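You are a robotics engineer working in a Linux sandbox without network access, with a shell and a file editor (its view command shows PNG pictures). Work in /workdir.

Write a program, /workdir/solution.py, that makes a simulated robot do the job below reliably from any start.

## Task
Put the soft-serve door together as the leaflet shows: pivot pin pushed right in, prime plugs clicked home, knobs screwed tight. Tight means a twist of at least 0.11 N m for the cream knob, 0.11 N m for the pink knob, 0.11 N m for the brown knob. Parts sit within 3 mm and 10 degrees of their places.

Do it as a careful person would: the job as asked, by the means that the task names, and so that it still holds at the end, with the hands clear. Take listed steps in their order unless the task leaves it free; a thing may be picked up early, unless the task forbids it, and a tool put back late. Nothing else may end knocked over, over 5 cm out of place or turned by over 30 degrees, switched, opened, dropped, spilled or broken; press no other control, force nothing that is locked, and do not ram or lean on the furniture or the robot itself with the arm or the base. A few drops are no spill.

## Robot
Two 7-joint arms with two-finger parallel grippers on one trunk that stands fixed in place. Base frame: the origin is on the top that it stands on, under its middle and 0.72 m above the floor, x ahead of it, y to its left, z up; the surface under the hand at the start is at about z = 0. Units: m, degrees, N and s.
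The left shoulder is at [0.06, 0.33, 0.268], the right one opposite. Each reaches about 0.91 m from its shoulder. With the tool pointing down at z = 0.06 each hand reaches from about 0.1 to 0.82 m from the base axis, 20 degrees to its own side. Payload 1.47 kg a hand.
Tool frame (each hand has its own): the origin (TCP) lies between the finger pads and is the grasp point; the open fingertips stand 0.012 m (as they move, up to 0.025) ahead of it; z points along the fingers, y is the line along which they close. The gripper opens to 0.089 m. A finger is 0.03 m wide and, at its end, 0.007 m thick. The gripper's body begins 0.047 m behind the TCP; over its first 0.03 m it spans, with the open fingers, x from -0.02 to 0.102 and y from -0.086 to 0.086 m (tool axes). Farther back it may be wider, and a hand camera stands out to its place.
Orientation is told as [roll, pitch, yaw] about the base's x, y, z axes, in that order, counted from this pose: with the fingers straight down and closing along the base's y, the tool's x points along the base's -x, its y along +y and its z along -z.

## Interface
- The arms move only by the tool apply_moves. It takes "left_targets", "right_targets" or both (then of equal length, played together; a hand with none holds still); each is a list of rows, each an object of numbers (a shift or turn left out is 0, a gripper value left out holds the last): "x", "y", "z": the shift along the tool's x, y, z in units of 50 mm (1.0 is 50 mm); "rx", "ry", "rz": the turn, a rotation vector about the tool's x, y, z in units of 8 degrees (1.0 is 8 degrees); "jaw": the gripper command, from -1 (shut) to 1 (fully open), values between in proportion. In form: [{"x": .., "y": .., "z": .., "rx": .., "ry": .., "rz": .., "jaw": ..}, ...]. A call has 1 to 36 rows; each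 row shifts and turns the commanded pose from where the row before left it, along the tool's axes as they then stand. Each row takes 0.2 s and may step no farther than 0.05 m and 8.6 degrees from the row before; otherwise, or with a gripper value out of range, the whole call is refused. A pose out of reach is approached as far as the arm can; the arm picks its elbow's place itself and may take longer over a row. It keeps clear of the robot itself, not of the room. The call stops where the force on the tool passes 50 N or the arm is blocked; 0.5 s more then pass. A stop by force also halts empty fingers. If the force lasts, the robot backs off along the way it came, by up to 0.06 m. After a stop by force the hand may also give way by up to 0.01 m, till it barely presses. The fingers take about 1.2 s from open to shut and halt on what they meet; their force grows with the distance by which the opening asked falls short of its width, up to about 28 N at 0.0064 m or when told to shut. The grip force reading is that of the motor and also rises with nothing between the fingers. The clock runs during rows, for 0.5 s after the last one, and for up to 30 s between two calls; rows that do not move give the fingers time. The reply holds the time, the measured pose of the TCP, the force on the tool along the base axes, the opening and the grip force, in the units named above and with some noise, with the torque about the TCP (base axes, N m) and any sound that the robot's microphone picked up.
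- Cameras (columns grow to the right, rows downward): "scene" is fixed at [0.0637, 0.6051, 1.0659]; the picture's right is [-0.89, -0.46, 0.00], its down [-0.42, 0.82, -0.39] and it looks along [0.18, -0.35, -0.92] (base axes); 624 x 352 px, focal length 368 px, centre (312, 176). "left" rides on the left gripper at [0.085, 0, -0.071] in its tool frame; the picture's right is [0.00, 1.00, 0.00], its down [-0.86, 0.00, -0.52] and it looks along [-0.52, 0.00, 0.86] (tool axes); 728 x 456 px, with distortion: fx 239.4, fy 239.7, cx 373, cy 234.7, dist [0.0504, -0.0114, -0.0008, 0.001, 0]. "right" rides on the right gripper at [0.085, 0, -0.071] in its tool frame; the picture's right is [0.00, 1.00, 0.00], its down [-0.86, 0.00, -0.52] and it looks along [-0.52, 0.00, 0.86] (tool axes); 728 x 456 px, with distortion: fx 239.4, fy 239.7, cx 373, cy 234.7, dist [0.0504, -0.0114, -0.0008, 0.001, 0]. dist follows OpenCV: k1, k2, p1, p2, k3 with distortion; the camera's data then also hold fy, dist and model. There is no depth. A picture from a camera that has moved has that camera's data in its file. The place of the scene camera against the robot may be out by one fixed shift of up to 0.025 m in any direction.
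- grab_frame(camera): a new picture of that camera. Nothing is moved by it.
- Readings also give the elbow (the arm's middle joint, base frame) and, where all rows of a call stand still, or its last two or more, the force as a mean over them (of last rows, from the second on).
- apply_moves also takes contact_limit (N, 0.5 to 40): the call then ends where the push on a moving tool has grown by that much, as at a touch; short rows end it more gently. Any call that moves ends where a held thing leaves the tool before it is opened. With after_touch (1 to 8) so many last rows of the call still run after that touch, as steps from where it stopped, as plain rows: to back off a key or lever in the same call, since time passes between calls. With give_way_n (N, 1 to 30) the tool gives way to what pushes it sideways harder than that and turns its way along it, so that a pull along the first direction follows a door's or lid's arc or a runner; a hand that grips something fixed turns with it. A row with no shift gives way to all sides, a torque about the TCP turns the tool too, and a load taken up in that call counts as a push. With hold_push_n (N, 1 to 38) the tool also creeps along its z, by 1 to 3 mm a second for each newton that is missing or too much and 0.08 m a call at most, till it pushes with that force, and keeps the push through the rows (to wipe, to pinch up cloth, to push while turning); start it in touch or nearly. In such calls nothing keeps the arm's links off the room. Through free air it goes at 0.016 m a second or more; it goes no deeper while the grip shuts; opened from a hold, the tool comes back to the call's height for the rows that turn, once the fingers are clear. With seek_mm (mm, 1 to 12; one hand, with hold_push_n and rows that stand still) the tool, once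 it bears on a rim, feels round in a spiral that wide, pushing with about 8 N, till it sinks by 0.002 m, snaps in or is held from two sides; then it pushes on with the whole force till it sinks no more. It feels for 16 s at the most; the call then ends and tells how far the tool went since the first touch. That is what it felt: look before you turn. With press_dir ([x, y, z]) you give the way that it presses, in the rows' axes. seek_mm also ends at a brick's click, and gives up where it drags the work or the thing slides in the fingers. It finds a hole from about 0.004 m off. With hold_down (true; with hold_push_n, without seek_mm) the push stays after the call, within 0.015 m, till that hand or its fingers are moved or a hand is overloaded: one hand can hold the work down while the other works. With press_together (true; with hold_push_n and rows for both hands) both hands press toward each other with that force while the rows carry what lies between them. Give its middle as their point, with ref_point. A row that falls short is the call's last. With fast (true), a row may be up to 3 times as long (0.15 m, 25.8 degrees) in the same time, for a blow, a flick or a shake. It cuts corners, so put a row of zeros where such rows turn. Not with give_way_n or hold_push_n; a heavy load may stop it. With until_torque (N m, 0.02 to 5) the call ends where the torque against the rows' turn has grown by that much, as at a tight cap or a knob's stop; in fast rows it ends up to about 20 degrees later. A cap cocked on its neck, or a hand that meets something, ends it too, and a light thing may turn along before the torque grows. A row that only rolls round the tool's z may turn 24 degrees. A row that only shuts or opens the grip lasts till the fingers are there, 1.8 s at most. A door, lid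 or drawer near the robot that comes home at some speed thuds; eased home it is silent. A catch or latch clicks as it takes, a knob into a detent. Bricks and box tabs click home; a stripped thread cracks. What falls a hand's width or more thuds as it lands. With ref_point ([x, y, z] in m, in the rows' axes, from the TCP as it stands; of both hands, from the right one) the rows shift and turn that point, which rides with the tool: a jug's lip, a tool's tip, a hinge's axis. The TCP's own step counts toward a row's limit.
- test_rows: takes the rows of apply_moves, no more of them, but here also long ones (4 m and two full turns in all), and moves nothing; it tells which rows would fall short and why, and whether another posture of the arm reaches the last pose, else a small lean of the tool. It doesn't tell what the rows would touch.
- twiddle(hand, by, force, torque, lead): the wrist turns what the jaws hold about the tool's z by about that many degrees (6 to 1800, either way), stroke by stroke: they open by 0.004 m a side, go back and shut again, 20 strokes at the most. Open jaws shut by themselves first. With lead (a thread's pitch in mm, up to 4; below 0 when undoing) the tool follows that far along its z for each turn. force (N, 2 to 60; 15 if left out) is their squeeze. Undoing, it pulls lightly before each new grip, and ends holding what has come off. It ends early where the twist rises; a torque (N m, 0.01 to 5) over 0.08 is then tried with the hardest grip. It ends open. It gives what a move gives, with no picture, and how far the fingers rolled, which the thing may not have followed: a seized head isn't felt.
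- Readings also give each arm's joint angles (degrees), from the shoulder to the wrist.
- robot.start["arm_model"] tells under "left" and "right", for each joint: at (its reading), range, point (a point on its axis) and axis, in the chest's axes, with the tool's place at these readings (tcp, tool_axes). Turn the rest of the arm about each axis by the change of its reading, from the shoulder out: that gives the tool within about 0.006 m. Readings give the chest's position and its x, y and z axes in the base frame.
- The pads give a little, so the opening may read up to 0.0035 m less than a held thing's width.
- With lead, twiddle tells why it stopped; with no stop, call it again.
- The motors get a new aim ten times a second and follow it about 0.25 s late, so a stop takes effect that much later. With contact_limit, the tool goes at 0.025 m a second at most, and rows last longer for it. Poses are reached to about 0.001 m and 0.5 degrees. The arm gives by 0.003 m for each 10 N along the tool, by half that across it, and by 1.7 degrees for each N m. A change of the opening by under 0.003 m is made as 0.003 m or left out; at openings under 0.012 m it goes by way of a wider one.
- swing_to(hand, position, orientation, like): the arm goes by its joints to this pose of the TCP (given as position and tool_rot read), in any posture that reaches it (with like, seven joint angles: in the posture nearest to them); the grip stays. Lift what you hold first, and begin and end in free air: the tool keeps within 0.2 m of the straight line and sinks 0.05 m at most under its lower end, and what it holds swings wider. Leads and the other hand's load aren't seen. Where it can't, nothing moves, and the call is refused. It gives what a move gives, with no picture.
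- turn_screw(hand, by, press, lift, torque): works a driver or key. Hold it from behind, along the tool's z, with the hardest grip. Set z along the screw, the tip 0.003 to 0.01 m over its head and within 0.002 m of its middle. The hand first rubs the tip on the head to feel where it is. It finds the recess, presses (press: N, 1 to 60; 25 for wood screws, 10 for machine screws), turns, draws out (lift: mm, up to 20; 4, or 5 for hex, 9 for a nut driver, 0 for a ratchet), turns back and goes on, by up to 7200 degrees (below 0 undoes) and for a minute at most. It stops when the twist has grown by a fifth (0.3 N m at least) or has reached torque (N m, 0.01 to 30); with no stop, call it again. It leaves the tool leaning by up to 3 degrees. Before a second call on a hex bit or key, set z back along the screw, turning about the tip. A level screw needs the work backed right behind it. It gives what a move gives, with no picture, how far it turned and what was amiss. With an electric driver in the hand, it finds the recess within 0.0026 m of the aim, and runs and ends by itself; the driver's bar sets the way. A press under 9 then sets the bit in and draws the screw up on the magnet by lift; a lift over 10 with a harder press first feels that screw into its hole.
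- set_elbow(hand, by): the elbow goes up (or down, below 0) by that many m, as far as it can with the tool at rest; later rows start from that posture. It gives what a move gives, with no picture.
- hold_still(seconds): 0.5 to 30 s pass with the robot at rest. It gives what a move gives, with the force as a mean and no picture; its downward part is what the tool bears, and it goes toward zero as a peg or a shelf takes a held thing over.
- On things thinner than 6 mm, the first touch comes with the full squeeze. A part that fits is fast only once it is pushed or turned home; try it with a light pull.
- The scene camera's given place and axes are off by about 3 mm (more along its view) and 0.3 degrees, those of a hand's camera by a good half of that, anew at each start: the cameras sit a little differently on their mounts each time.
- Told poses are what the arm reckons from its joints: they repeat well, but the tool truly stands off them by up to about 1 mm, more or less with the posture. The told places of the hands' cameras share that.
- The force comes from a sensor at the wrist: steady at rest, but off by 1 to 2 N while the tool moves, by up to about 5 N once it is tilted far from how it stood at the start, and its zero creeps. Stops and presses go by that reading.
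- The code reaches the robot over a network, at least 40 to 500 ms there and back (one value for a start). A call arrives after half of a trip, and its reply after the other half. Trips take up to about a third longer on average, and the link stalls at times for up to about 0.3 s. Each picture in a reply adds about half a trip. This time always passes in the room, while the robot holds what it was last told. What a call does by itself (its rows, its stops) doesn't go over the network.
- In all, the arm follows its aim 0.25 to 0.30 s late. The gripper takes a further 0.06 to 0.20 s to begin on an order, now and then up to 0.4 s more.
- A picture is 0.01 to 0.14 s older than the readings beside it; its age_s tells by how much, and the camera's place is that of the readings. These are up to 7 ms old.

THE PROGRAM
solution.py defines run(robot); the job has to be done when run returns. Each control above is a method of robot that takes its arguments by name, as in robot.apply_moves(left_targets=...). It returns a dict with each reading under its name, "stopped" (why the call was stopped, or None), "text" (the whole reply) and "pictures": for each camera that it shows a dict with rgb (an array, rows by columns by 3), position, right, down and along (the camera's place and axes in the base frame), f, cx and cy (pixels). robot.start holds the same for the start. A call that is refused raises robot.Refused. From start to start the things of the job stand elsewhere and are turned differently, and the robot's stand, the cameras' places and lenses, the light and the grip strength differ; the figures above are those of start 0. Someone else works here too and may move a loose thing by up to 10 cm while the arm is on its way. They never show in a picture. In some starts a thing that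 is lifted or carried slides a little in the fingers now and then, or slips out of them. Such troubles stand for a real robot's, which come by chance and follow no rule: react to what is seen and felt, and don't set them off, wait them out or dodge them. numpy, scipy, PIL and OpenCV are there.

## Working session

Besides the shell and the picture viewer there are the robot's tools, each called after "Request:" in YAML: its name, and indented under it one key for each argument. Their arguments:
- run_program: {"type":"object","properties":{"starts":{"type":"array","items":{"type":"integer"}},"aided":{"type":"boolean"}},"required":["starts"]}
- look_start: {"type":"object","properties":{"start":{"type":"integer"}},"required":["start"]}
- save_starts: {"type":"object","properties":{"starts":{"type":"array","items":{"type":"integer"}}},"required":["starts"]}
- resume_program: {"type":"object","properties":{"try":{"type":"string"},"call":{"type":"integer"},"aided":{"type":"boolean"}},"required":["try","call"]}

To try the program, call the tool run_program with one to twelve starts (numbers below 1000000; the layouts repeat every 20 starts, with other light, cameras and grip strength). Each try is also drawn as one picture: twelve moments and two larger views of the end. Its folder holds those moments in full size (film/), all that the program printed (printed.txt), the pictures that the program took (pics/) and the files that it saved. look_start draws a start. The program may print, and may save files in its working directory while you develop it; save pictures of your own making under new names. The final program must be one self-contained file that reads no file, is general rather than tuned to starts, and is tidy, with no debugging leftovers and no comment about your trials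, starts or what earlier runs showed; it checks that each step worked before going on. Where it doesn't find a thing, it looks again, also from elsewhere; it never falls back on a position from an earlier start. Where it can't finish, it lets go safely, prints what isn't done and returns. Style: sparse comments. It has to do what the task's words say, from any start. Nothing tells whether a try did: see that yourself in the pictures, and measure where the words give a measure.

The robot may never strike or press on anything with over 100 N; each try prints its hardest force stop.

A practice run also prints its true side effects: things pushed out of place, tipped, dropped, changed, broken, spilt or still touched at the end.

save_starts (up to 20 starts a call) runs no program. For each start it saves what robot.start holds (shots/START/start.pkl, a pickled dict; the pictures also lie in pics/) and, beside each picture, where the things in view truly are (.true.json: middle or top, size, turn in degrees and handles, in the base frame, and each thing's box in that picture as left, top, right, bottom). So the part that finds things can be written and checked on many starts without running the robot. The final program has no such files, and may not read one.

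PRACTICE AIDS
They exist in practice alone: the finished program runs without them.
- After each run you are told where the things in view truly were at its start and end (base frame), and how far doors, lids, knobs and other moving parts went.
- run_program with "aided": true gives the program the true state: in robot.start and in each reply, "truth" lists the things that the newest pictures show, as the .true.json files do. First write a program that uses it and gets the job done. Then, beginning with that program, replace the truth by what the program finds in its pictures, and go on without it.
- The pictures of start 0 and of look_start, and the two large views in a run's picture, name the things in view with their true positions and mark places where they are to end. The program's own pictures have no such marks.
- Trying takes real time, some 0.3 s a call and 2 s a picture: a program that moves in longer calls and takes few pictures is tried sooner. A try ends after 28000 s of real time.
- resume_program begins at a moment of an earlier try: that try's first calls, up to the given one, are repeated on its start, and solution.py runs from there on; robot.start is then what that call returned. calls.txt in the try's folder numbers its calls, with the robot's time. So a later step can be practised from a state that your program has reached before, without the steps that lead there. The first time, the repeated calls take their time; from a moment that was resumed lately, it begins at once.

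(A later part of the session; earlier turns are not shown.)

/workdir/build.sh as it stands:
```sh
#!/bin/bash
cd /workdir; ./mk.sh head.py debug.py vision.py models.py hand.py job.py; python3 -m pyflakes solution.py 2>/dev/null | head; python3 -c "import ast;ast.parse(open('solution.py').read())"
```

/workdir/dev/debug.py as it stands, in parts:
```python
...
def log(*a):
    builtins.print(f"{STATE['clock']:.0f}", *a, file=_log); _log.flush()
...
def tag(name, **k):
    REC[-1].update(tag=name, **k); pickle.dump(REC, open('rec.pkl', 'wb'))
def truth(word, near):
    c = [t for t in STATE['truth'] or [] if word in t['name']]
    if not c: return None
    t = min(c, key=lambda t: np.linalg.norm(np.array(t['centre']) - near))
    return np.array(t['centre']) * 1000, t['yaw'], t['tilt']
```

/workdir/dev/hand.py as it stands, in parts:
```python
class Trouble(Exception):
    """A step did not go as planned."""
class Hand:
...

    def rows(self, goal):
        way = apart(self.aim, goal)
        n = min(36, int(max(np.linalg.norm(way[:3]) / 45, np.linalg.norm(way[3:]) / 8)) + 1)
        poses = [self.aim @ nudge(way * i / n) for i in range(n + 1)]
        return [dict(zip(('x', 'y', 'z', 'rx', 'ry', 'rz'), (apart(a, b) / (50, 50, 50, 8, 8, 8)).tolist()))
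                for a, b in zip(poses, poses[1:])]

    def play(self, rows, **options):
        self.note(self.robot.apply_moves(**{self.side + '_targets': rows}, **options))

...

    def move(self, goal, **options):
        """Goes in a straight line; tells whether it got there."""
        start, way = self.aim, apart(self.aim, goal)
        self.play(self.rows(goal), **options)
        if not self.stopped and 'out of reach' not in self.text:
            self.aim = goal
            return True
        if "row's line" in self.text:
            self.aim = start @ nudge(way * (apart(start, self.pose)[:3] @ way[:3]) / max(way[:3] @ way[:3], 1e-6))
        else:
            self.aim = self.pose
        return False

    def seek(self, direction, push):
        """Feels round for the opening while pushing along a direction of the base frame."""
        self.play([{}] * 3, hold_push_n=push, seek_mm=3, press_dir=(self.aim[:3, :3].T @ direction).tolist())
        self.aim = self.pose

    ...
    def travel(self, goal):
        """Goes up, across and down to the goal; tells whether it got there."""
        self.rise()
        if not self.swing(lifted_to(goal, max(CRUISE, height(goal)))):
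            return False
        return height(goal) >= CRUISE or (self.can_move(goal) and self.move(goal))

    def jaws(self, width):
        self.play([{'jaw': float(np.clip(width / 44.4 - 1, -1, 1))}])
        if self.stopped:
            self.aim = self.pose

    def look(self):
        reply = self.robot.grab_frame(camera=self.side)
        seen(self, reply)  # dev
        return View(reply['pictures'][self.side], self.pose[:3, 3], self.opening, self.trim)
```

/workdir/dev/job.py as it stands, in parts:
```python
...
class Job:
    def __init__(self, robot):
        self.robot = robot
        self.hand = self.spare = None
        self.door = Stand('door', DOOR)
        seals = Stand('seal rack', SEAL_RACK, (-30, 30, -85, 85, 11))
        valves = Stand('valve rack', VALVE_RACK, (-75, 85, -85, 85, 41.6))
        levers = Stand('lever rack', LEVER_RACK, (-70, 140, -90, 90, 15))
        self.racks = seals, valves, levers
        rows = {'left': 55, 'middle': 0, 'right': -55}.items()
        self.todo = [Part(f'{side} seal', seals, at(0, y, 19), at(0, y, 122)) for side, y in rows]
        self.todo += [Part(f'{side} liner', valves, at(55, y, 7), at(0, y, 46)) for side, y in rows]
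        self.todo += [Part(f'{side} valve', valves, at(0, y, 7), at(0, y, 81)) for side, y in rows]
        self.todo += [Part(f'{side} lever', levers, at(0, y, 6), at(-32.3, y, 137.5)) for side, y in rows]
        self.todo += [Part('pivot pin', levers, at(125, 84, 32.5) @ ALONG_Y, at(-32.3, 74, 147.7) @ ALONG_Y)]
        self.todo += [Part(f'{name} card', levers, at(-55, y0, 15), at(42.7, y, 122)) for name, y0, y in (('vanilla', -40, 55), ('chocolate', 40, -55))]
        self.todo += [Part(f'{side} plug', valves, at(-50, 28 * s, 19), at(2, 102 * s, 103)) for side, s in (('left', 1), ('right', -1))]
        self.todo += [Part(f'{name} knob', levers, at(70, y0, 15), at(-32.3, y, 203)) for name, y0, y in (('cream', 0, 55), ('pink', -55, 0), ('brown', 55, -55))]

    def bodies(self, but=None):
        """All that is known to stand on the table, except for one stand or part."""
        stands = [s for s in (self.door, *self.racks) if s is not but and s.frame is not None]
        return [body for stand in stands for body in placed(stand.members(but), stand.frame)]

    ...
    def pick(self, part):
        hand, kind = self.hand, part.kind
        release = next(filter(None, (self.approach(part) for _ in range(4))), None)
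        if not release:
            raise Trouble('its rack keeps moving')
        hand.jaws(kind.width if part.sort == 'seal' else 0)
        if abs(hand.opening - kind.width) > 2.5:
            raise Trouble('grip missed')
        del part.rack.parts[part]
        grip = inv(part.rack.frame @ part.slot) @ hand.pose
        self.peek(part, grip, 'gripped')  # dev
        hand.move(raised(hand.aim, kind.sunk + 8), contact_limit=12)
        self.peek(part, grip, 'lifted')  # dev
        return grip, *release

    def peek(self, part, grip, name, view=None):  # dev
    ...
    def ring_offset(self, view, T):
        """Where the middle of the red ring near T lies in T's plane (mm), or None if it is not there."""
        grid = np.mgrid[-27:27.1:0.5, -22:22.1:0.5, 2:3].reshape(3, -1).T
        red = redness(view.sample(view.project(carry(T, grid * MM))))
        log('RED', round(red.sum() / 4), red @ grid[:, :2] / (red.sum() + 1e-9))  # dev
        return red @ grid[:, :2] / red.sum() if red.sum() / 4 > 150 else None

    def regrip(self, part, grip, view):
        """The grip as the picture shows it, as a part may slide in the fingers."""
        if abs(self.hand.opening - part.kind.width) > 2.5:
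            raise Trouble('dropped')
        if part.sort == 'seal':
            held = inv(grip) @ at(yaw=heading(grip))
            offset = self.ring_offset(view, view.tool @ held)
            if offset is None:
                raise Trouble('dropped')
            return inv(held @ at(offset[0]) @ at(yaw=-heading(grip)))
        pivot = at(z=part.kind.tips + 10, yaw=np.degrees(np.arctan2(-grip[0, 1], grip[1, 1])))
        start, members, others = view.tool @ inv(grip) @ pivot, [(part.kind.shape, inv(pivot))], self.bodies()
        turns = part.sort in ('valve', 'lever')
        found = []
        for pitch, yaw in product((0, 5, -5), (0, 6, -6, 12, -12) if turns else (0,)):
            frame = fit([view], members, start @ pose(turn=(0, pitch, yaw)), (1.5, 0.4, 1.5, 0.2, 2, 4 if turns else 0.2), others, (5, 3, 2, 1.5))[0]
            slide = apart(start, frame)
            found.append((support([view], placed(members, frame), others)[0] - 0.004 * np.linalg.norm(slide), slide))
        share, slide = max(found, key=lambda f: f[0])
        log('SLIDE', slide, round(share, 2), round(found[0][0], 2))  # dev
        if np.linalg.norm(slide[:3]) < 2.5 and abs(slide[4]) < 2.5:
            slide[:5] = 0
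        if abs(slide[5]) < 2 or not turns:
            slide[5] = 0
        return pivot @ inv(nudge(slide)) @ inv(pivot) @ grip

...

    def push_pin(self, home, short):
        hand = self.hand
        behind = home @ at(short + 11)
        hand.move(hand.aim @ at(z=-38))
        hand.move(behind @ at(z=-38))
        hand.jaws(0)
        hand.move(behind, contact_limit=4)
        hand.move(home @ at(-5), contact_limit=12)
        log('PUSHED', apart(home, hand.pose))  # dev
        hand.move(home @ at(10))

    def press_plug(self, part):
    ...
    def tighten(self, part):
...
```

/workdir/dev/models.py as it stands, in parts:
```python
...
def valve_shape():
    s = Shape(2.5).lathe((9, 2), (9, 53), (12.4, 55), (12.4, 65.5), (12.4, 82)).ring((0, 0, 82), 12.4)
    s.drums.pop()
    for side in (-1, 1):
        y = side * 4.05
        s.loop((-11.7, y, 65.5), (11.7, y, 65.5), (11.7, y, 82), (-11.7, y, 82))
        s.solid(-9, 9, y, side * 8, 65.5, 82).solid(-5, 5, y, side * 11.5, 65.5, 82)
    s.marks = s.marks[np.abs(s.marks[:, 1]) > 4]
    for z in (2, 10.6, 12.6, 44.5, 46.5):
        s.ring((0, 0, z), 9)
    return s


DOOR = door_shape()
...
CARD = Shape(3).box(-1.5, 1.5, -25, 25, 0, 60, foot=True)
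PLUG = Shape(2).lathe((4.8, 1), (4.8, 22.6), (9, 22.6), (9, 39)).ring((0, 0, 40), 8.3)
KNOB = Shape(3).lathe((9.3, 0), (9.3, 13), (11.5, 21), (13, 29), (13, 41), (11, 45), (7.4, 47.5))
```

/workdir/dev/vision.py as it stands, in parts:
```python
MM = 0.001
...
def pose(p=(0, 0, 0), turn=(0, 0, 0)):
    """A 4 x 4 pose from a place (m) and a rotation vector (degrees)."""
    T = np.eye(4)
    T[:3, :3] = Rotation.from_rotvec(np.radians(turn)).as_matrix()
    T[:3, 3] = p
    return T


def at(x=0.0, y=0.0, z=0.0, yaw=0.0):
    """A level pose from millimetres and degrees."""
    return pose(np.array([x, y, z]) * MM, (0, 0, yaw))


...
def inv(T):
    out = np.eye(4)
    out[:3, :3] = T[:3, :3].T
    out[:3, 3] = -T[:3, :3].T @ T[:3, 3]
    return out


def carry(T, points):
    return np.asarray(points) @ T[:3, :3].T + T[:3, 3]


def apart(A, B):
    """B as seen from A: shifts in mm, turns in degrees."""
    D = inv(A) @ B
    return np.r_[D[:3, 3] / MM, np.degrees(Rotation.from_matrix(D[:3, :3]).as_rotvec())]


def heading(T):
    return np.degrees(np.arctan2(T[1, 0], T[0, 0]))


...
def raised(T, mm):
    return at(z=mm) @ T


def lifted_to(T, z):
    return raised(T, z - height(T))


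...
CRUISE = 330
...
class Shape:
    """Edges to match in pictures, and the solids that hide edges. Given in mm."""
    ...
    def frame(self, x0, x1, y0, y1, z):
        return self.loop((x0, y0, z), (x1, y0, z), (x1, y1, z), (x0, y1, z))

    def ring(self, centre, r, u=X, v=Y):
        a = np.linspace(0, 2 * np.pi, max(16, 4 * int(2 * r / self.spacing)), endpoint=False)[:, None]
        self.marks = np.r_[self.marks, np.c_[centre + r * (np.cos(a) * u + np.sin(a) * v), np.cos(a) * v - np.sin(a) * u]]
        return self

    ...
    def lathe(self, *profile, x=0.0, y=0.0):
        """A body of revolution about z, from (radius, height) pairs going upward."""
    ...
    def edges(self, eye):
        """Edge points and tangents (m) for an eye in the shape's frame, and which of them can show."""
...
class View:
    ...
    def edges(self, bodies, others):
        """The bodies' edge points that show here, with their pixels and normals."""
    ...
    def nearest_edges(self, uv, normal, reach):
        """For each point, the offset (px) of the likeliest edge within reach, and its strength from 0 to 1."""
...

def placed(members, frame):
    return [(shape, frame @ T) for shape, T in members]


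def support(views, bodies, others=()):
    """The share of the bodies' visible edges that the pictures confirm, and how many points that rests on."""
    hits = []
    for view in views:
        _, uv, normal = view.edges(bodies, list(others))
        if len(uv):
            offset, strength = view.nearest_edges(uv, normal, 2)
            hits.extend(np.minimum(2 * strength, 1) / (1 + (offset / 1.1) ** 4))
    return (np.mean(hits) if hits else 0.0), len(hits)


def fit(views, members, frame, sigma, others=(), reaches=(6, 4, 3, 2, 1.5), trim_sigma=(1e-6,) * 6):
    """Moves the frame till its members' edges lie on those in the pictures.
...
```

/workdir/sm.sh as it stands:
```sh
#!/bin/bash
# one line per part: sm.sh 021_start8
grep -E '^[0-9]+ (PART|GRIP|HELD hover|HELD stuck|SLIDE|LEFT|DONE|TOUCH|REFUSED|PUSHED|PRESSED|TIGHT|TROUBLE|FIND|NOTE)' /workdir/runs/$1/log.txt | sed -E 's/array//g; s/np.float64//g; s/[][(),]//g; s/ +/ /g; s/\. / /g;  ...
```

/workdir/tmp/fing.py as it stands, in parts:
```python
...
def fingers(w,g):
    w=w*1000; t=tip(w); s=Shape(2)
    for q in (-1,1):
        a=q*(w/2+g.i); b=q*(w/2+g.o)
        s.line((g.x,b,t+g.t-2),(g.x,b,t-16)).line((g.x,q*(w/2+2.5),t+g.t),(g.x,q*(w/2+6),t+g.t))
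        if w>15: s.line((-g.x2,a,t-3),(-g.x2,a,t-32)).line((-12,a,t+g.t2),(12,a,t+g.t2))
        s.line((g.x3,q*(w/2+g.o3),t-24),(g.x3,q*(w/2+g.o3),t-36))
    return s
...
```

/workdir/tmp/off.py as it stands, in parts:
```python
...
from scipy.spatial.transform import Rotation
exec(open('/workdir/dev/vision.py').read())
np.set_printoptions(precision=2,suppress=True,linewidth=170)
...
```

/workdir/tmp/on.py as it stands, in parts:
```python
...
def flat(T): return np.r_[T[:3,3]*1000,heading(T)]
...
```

View /workdir/tmp/a.png

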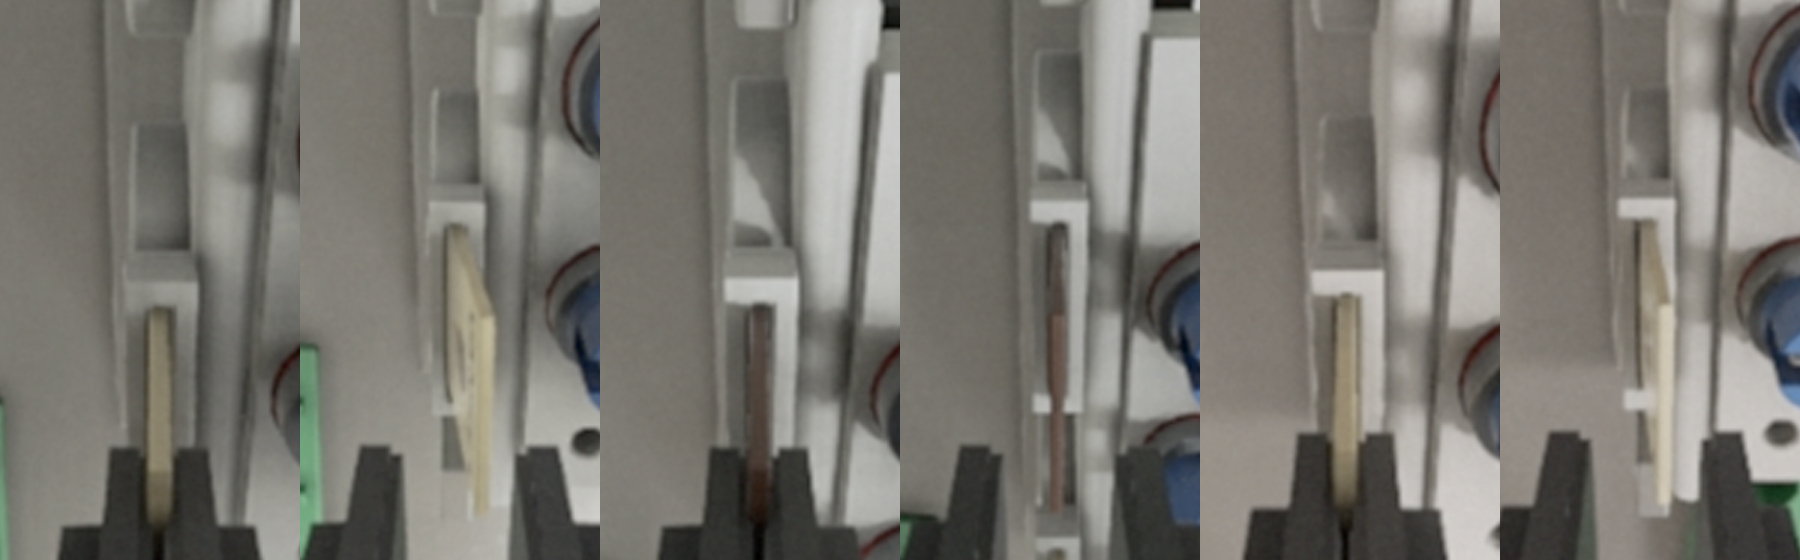

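```bash
cd /workdir && python3 - <<'E'
import re
def sub(path, a, b, n=1):
    s=open(path).read(); assert a in s, (path,a); open(path,'w').write(s.replace(a,b,n))
sub('dev/models.py', """PLUG = Shape(2).lathe((4.8, 1), (4.8, 22.6), (9, 22.6), (9, 39)).ring((0, 0, 40), 8.3)
KNOB = Shape(3).lathe((9.3, 0), (9.3, 13), (11.5, 21), (13, 29), (13, 41), (11, 45), (7.4, 47.5))""",
"""PLUG = Shape(2).lathe((4.8, 1), (4.8, 22.6), (9, 22.6), (9, 39)).ring((0, 0, 40), 7.8).ring((0, 0, 22.6), 9).ring((0, 0, 1), 4.8)
KNOB = Shape(2.5).lathe((9, 0), (9, 12), (11.2, 21), (12.6, 29), (12.6, 41), (10.8, 45), (7.2, 47.5)).ring((0, 0, 0), 9)""")
sub('dev/models.py', "for z in (2, 10.6, 12.6, 44.5, 46.5):", "for z in (2, 10.6, 12.6, 44.5, 46.5):")
sub('dev/vision.py', '''def support(views, bodies, others=()):
    """The share of the bodies' visible edges that the pictures confirm, and how many points that rests on."""
    hits = []
    for view in views:
        _, uv, normal = view.edges(bodies, list(others))
        if len(uv):
            offset, strength = view.nearest_edges(uv, normal, 2)
            hits.extend(np.minimum(2 * strength, 1) / (1 + (offset / 1.1) ** 4))
    return (np.mean(hits) if hits else 0.0), len(hits)
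''','''def support(views, bodies, others=()):
    """The share of the bodies' visible edges that the pictures confirm, and how many points that rests on."""
    hits = [hit for view in views for hit in view.hits(*view.edges(bodies, list(others))[1:])]
    return (np.mean(hits) if hits else 0.0), len(hits)


def held_support(views, shape, held):
    """The same for a shape at a pose in the tool's frame. The background differs between the views, so an edge must show in all."""
    _, uv, normal = views[0].edges([(shape, views[0].tool @ held)], [])
    return np.min([view.hits(uv, normal) for view in views], 0).sum() / (len(uv) + 5)
''')
sub('dev/vision.py', '''

def placed(members, frame):''','''
    def hits(self, uv, normal):
        """For each point, how surely an edge runs through it, from 0 to 1."""
        if not len(uv):
            return np.zeros(0)
        offset, strength = self.nearest_edges(uv, normal, 2)
        return np.minimum(2 * strength, 1) / (1 + (offset / 1.1) ** 4)


def placed(members, frame):''')
sub('dev/hand.py', '''    def rows(self, goal):
        way = apart(self.aim, goal)
        n = min(36, int(max(np.linalg.norm(way[:3]) / 45,''','''    def rows(self, goal, step=45):
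        way = apart(self.aim, goal)
        n = min(36, int(max(np.linalg.norm(way[:3]) / step,''')
sub('dev/hand.py', '''    def move(self, goal, **options):
        """Goes in a straight line; tells whether it got there."""
        start, way = self.aim, apart(self.aim, goal)
        self.play(self.rows(goal), **options)''','''    def move(self, goal, step=45, **options):
        """Goes in a straight line, by step mm a row at most; tells whether it got there."""
        start, way = self.aim, apart(self.aim, goal)
        self.play(self.rows(goal, step), **options)''')
s=open('dev/job.py').read()
i=s.index('    def regrip(self'); j=s.index('    def push_pin')
new='''    def regrip(self, part, grip, views):
        """The grip as the pictures show it, as a part may slide in the fingers."""
        if abs(self.hand.opening - part.kind.width) > 2.5:
            raise Trouble('dropped')
        held = inv(grip)
        if part.sort == 'seal':
            held = held @ at(yaw=heading(grip))
            offset = self.ring_offset(views[-1], views[-1].tool @ held)
            if offset is None:
                raise Trouble('dropped')
            return inv(held @ at(offset[0]) @ at(yaw=-heading(grip)))
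        for _ in range(3):
            now = held_support(views, part.kind.shape, held)
            pinch = pose(carry(held, (0, 0, carry(inv(held), (0, 0, 0.017))[2])))
            down = -views[-1].tool[2, :3] * (1, 0, 1)
            options = [(0.002 * abs(mm), f'fall {mm}', pose(down * mm * MM) @ held) for mm in np.arange(-4, 30, 0.5)]
            options += [(0.02 + 0.002 * abs(a), f'pitch {a}', pinch @ pose(turn=a * Y) @ inv(pinch) @ held) for a in np.arange(-15, 15.1, 0.5)]
            options += [(0.02 + 0.002 * abs(mm), f'x {mm}', at(mm) @ held) for mm in np.arange(-8, 8.1, 0.5)]
            if part.sort in ('valve', 'lever'):
                options += [(0.001 * abs(a), f'yaw {a}', held @ at(yaw=a)) for a in np.arange(-25, 25.1, 0.5)]
            gain, name, best = max(((held_support(views, part.kind.shape, T) - now - cost, name, T) for cost, name, T in options), key=lambda o: o[0])
            log('SLIDE', round(now, 2), name, round(gain, 2))  # dev
            if gain < 0.1 or np.abs(apart(held, best)).max() < 2.6:
                break
            held = best
        return inv(held)

    def insert(self, part, grip, seat, short):
        hand, kind, door = self.hand, part.kind, self.door.frame

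        def out(mm):
            return door @ seat @ at(z=mm) @ grip

        def home():
            left = apart(door @ seat, hand.pose @ inv(grip))[2]
            log('LEFT', round(left - short, 1))  # dev
            return left < short + 1.5

        clear = kind.entry + 10
        for attempt in range(4):
            outward = out(clear)[:2, 3] - hand.base
            aside = lifted_to(at(*30 * outward / np.linalg.norm(outward)) @ out(clear), CRUISE)
            if not (hand.move(aside) if attempt else hand.travel(aside)):
                raise Trouble('the door is out of reach')
            views = [hand.look()]
            self.peek(part, grip, 'cruise', views[0])  # dev
            hand.move(raised(out(clear), 30))
            views.append(hand.look())
            self.peek(part, grip, 'high', views[1])  # dev
            grip = self.regrip(part, grip, views)
            hand.move(out(clear), contact_limit=4)
            view = hand.look()
            self.peek(part, grip, 'hover', view)  # dev
            others = self.bodies() + [(kind.shape, view.tool @ inv(grip))]
            door = fit([view], [(DOOR, np.eye(4))], self.door.frame, (0.7, 0.7, 0.2, 0.02, 0.02, 0.2), others, (3, 2, 1.5))[0]
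            log('DOOR', apart(self.door.frame, door))  # dev
            hand.move(out(clear - 4), contact_limit=4)
            hand.move(out(short or -3), 2, contact_limit=14 if part.sort == 'plug' else 5)
            if home():
                break
            self.peek(part, grip, 'stuck')  # dev
            if attempt:
                hand.seek(-(door @ seat)[:3, 2], 12 if part.sort == 'plug' else 6)
                if home():
                    break
            hand.move(out(clear), contact_limit=15)
            hand.move(raised(hand.aim, 30))
        else:
            raise Trouble('stuck')
        self.peek(part, grip, 'seated')  # dev
        if part.sort == 'card':
            hand.move(out(0.7))
        hand.jaws(kind.spread - 2)
        if part.sort == 'pin':
            self.push_pin(door @ seat @ at(z=174 + 15.5 - kind.tips) @ grip, short)
        if part.sort == 'plug':
            self.press_plug(part)
        if part.sort == 'knob':
            self.tighten(part)
            seat = raised(seat, -6)
        self.door.parts[part] = seat
        hand.move(raised(hand.aim, 45))
        view = hand.look()
        tag('done', part=part.name, door=self.door.frame, seat=seat)  # dev
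        log('DONE', np.round(support([view], [(kind.shape, door @ seat)], self.bodies(part)), 2).tolist(), truth(part.sort, (door @ seat @ at(z=30))[:3, 3]), flat(door @ seat))  # dev

'''
s=s[:i]+new+s[j:]
s=s.replace("at(42.7, y, 122)","at(42.4, y, 122)")
s=s.replace("        self.peek(part, grip, 'gripped')  # dev\n","")
open('dev/job.py','w').write(s)
E
sed -i 's/HELD hover|/HELD high|/; s/s\/HELD hover\/H\//s\/HELD high\/H\//' sm.sh; ./build.sh
```

```text
(no output)
```

Request:
run_program:
  starts: [0,1,14,19,2,9]
  aided: true

```text
start 0: the program ran to its end; ended at 384 s after 269 calls; force stops 0; side effects: none; picture: runs/022_start0/film.png
truly, at the start (base frame, m): spout seal middle [0.327, 0.568, 0.021], turned -91.0 degrees; spout liner middle [0.169, 0.601, 0.052], turned -69.0 degrees; draw valve middle [0.117, 0.581, 0.048], turned -69.0 degrees; draw lever middle [0.22, 0.016, 0.042], turned -111.0 degrees; spout seal middle [0.326, 0.513, 0.021], turned -91.0 degrees; spout liner middle [0.189, 0.55, 0.052], turned -69.0 degrees; draw valve middle [0.137, 0.53, 0.048], turned -69.0 degrees; draw lever middle [0.2, -0.035, 0.042], turned -111.0 degrees; spout seal middle [0.325, 0.458, 0.021], turned -91.0 degrees; spout liner middle [0.208, 0.499, 0.052], turned -69.0 degrees; draw valve middle [0.157, 0.479, 0.048], turned -69.0 degrees; pivot pin middle [0.302, -0.077, 0.032], turned -7.0 degrees; cream knob middle [0.251, -0.055, 0.039], turned -111.0 degrees; pink knob middle [0.232, -0.106, 0.039], turned -111.0 degrees; brown knob middle [0.271, -0.003, 0.039], turned -111.0 degrees; prime plug middle [0.081, 0.538, 0.039], turned -69.0 degrees
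truly, at the end (base frame, m): spout seal middle [0.236, 0.305, 0.124], turned -90.0 degrees; spout liner middle [0.235, 0.305, 0.091], turned -90.0 degrees; draw valve middle [0.236, 0.305, 0.122], turned -90.0 degrees; draw lever middle [0.22, 0.016, 0.042], turned -111.0 degrees; spout seal middle [0.235, 0.249, 0.124], turned -88.0 degrees; spout liner middle [0.235, 0.25, 0.091], turned -90.0 degrees; draw valve middle [0.137, 0.53, 0.048], turned -66.0 degrees; draw lever middle [0.2, -0.035, 0.042], turned -111.0 degrees; spout seal middle [0.235, 0.196, 0.124], turned -89.0 degrees; spout liner middle [0.235, 0.194, 0.091], turned -90.0 degrees; draw valve middle [0.157, 0.479, 0.048], turned -69.0 degrees; draw lever middle [0.181, -0.087, 0.042], turned -111.0 degrees; pivot pin middle [0.302, -0.077, 0.032], turned -7.0 degrees; vanilla card middle [0.12, -0.047, 0.045], turned -111.0 degrees; chocolate card middle [0.149, 0.027, 0.045], turned -111.0 degrees; cream knob middle [0.251, -0.055, 0.039], turned -111.0 degrees
TROUBLE middle valve dropped

start 1: the program ran to its end; ended at 590 s after 456 calls; force stops 0; side effects: none; picture: runs/022_start1/film.png
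truly, at the start (base frame, m): spout seal middle [0.327, 0.556, 0.021], turned -109.0 degrees; spout liner middle [0.108, 0.602, 0.052], turned -76.0 degrees; draw valve middle [0.054, 0.589, 0.048], turned -76.0 degrees; draw lever middle [0.201, 0.01, 0.042], turned -77.0 degrees; spout seal middle [0.309, 0.504, 0.021], turned -109.0 degrees; spout liner middle [0.121, 0.549, 0.052], turned -76.0 degrees; draw valve middle [0.067, 0.536, 0.048], turned -76.0 degrees; draw lever middle [0.213, -0.044, 0.042], turned -77.0 degrees; spout seal middle [0.291, 0.452, 0.021], turned -109.0 degrees; spout liner middle [0.134, 0.495, 0.052], turned -76.0 degrees; draw valve middle [0.08, 0.482, 0.048], turned -76.0 degrees; draw lever middle [0.225, -0.098, 0.042], turned -77.0 degrees; pivot pin middle [0.321, -0.023, 0.032], turned 26.0 degrees; vanilla card middle [0.153, -0.099, 0.045], turned -77.0 degrees; chocolate card middle [0.136, -0.02, 0.045], turned -77.0 degrees; cream knob middle [0.266, -0.032, 0.039], turned -77.0 degrees
truly, at the end (base frame, m): spout seal middle [0.236, 0.305, 0.124], turned -90.0 degrees; spout liner middle [0.236, 0.305, 0.091], turned -90.0 degrees; draw valve middle [0.236, 0.305, 0.122], turned -90.0 degrees; draw lever middle [0.219, 0.305, 0.173], turned -90.0 degrees; spout seal middle [0.235, 0.25, 0.124], turned -91.0 degrees; spout liner middle [0.236, 0.25, 0.091], turned -90.0 degrees; draw valve middle [0.236, 0.25, 0.122], turned -90.0 degrees; draw lever middle [0.219, 0.25, 0.173], turned -90.0 degrees; spout seal middle [0.235, 0.195, 0.124], turned -100.0 degrees; spout liner middle [0.236, 0.195, 0.091], turned -89.0 degrees; draw valve middle [0.236, 0.195, 0.122], turned -93.0 degrees; draw lever middle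 [0.212, 0.195, 0.177], turned -91.0 degrees; pivot pin middle [0.202, 0.124, 0.148], turned 49.0 degrees; vanilla card middle [0.153, -0.099, 0.045], turned -77.0 degrees; chocolate card middle [0.136, -0.02, 0.045], turned -77.0 degrees; cream knob middle [0.266, -0.032, 0.039], turned -77.0 degrees
TROUBLE pivot pin dropped

start 14: the program ran to its end; ended at 629 s after 518 calls; force stops 0; side effects: none; picture: runs/022_start14/film.png
truly, at the start (base frame, m): spout seal middle [0.327, 0.18, 0.021], turned -89.0 degrees; spout liner middle [0.188, 0.196, 0.052], turned -71.0 degrees; draw valve middle [0.136, 0.178, 0.048], turned -71.0 degrees; draw lever middle [0.21, -0.424, 0.042], turned -71.0 degrees; spout seal middle [0.327, 0.125, 0.021], turned -89.0 degrees; spout liner middle [0.206, 0.144, 0.052], turned -71.0 degrees; draw valve middle [0.154, 0.126, 0.048], turned -71.0 degrees; draw lever middle [0.227, -0.476, 0.042], turned -71.0 degrees; spout seal middle [0.328, 0.07, 0.021], turned -89.0 degrees; spout liner middle [0.224, 0.091, 0.052], turned -71.0 degrees; draw valve middle [0.172, 0.074, 0.048], turned -71.0 degrees; draw lever middle [0.245, -0.528, 0.042], turned -71.0 degrees; pivot pin middle [0.332, -0.444, 0.032], turned 33.0 degrees; vanilla card middle [0.173, -0.537, 0.045], turned -71.0 degrees; chocolate card middle [0.148, -0.461, 0.045], turned -71.0 degrees; cream knob middle [0.279, -0.458, 0.039], turned -71.0 degrees
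truly, at the end (base frame, m): spout seal middle [0.235, -0.095, 0.124], turned -90.0 degrees; spout liner middle [0.236, -0.095, 0.091], turned -60.0 degrees; draw valve middle [0.236, -0.095, 0.122], turned -91.0 degrees; draw lever middle [0.218, -0.095, 0.173], turned -90.0 degrees; spout seal middle [0.236, -0.15, 0.124], turned -90.0 degrees; spout liner middle [0.236, -0.15, 0.091], turned -89.0 degrees; draw valve middle [0.236, -0.15, 0.122], turned -90.0 degrees; draw lever middle [0.219, -0.149, 0.173], turned -90.0 degrees; spout seal middle [0.235, -0.205, 0.124], turned -91.0 degrees; spout liner middle [0.236, -0.205, 0.091], turned -90.0 degrees; draw valve middle [0.236, -0.205, 0.122], turned -90.0 degrees; draw lever middle [0.219, -0.204, 0.173], turned -90.0 degrees; pivot pin middle [0.203, -0.163, 0.147], turned 180.0 degrees; vanilla card middle [0.324, -0.057, 0.005], turned -24.0 degrees; chocolate card middle [0.148, -0.461, 0.045], turned -71.0 degrees; cream knob middle [0.279, -0.458, 0.039], turned -71.0 degrees
TROUBLE vanilla card the door is out of reach

start 19: the program ran to its end; ended at 1053 s after 630 calls; force stops 2, the hardest at 50 N; side effects: ss knob2 is still touched; picture: runs/022_start19/film.png
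truly, at the start (base frame, m): spout seal middle [0.432, 0.09, 0.021], turned -101.0 degrees; spout liner middle [0.232, 0.055, 0.052], turned -96.0 degrees; draw valve middle [0.178, 0.061, 0.048], turned -96.0 degrees; draw lever middle [0.107, -0.527, 0.042], turned -70.0 degrees; spout seal middle [0.421, 0.036, 0.021], turned -101.0 degrees; spout liner middle [0.226, 0.0, 0.052], turned -96.0 degrees; draw valve middle [0.172, 0.006, 0.048], turned -96.0 degrees; draw lever middle [0.126, -0.579, 0.042], turned -70.0 degrees; spout seal middle [0.411, -0.018, 0.021], turned -101.0 degrees; spout liner middle [0.22, -0.055, 0.052], turned -96.0 degrees; draw valve middle [0.166, -0.049, 0.048], turned -96.0 degrees; draw lever middle [0.144, -0.63, 0.042], turned -70.0 degrees; pivot pin middle [0.23, -0.544, 0.032], turned 34.0 degrees; vanilla card middle [0.073, -0.64, 0.045], turned -70.0 degrees; chocolate card middle [0.046, -0.565, 0.045], turned -70.0 degrees; cream knob middle [0.177, -0.56, 0.039], turned -70.0 degrees
truly, at the end (base frame, m): spout seal middle [0.236, -0.194, 0.124], turned -90.0 degrees; spout liner middle [0.236, -0.195, 0.091], turned -91.0 degrees; draw valve middle [0.235, -0.196, 0.122], turned -93.0 degrees; draw lever middle [0.219, -0.196, 0.173], turned -91.0 degrees; spout seal middle [0.236, -0.25, 0.124], turned -94.0 degrees; spout liner middle [0.236, -0.25, 0.091], turned -93.0 degrees; draw valve middle [0.236, -0.251, 0.122], turned -93.0 degrees; draw lever middle [0.218, -0.25, 0.173], turned -91.0 degrees; spout seal middle [0.236, -0.305, 0.124], turned -91.0 degrees; spout liner middle [0.236, -0.305, 0.091], turned -90.0 degrees; draw valve middle [0.236, -0.305, 0.122], turned -93.0 degrees; draw lever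 middle [0.218, -0.305, 0.175], turned -91.0 degrees; pivot pin middle [0.203, -0.264, 0.149], turned 0.0 degrees; vanilla card middle [0.278, -0.195, 0.152], turned -90.0 degrees; chocolate card middle [0.278, -0.305, 0.152], turned -90.0 degrees; cream knob middle [0.203, -0.195, 0.222], turned 114.0 degrees

start 2: the program ran to its end; ended at 1309 s after 687 calls; force stops 0; side effects: none; picture: runs/022_start2/film.png
truly, at the start (base frame, m): spout seal middle [0.232, 0.609, 0.021], turned -89.0 degrees; spout liner middle [0.119, 0.59, 0.052], turned -83.0 degrees; draw valve middle [0.065, 0.584, 0.048], turned -83.0 degrees; draw lever middle [0.213, -0.021, 0.042], turned -115.0 degrees; spout seal middle [0.233, 0.554, 0.021], turned -89.0 degrees; spout liner middle [0.126, 0.536, 0.052], turned -83.0 degrees; draw valve middle [0.071, 0.529, 0.048], turned -83.0 degrees; draw lever middle [0.19, -0.071, 0.042], turned -115.0 degrees; spout seal middle [0.233, 0.499, 0.021], turned -89.0 degrees; spout liner middle [0.133, 0.481, 0.052], turned -83.0 degrees; draw valve middle [0.078, 0.475, 0.048], turned -83.0 degrees; pivot pin middle [0.287, -0.121, 0.032], turned -12.0 degrees; cream knob middle [0.239, -0.095, 0.039], turned -115.0 degrees; pink knob middle [0.215, -0.144, 0.039], turned -115.0 degrees; prime plug middle [0.018, 0.551, 0.039], turned -83.0 degrees; prime plug middle [0.025, 0.495, 0.039], turned -83.0 degrees
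truly, at the end (base frame, m): spout liner middle [0.236, 0.305, 0.091], turned -93.0 degrees; draw valve middle [0.236, 0.304, 0.122], turned -93.0 degrees; draw lever middle [0.219, 0.305, 0.173], turned -91.0 degrees; spout liner middle [0.236, 0.249, 0.091], turned -90.0 degrees; draw valve middle [0.236, 0.249, 0.122], turned -91.0 degrees; draw lever middle [0.218, 0.249, 0.173], turned -92.0 degrees; spout liner middle [0.236, 0.195, 0.091], turned -123.0 degrees; draw valve middle [0.236, 0.194, 0.122], turned -94.0 degrees; draw lever middle [0.219, 0.195, 0.173], turned -91.0 degrees; pivot pin middle [0.203, 0.236, 0.147], turned 0.0 degrees; vanilla card middle [0.278, 0.305, 0.152], turned -90.0 degrees; chocolate card middle [0.278, 0.194, 0.152], turned -90.0 degrees; cream knob middle [0.203, 0.305, 0.221], turned -92.0 degrees; pink knob middle [0.203, 0.25, 0.221], turned -92.0 degrees; brown knob middle [0.203, 0.195, 0.221], turned -91.0 degrees; prime plug middle [0.237, 0.352, 0.13], turned -90.0 degrees

start 9: the program ran to its end; ended at 1246 s after 677 calls; force stops 1, the hardest at 50 N; side effects: none; picture: runs/022_start9/film.png
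truly, at the start (base frame, m): spout seal middle [0.369, 0.078, 0.021], turned -85.0 degrees; spout liner middle [0.224, 0.051, 0.052], turned -104.0 degrees; draw valve middle [0.17, 0.064, 0.048], turned -104.0 degrees; draw lever middle [0.181, -0.512, 0.042], turned -88.0 degrees; spout seal middle [0.373, 0.024, 0.021], turned -85.0 degrees; spout liner middle [0.21, -0.002, 0.052], turned -104.0 degrees; draw valve middle [0.157, 0.011, 0.048], turned -104.0 degrees; draw lever middle [0.183, -0.567, 0.042], turned -88.0 degrees; spout seal middle [0.378, -0.031, 0.021], turned -85.0 degrees; spout liner middle [0.197, -0.056, 0.052], turned -104.0 degrees; draw valve middle [0.143, -0.042, 0.048], turned -104.0 degrees; draw lever middle [0.185, -0.622, 0.042], turned -88.0 degrees; pivot pin middle [0.293, -0.566, 0.032], turned 16.0 degrees; vanilla card middle [0.114, -0.61, 0.045], turned -88.0 degrees; chocolate card middle [0.111, -0.53, 0.045], turned -88.0 degrees; cream knob middle [0.238, -0.565, 0.039], turned -88.0 degrees
truly, at the end (base frame, m): spout seal middle [0.236, -0.195, 0.124], turned -92.0 degrees; spout liner middle [0.236, -0.195, 0.091], turned -93.0 degrees; draw valve middle [0.236, -0.196, 0.122], turned -94.0 degrees; draw lever middle [0.218, -0.195, 0.173], turned -91.0 degrees; spout seal middle [0.236, -0.25, 0.124], turned -85.0 degrees; spout liner middle [0.235, -0.25, 0.091], turned -91.0 degrees; draw valve middle [0.236, -0.251, 0.122], turned -91.0 degrees; draw lever middle [0.218, -0.251, 0.173], turned -91.0 degrees; spout seal middle [0.236, -0.306, 0.124], turned -90.0 degrees; spout liner middle [0.235, -0.305, 0.091], turned -93.0 degrees; draw valve middle [0.236, -0.306, 0.122], turned -93.0 degrees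; draw lever middle [0.218, -0.305, 0.173], turned -91.0 degrees; pivot pin middle [0.203, -0.264, 0.147], turned 168.0 degrees; vanilla card middle [0.278, -0.195, 0.152], turned -90.0 degrees; chocolate card middle [0.278, -0.306, 0.152], turned -90.0 degrees; cream knob middle [0.203, -0.195, 0.221], turned -91.0 degrees
```

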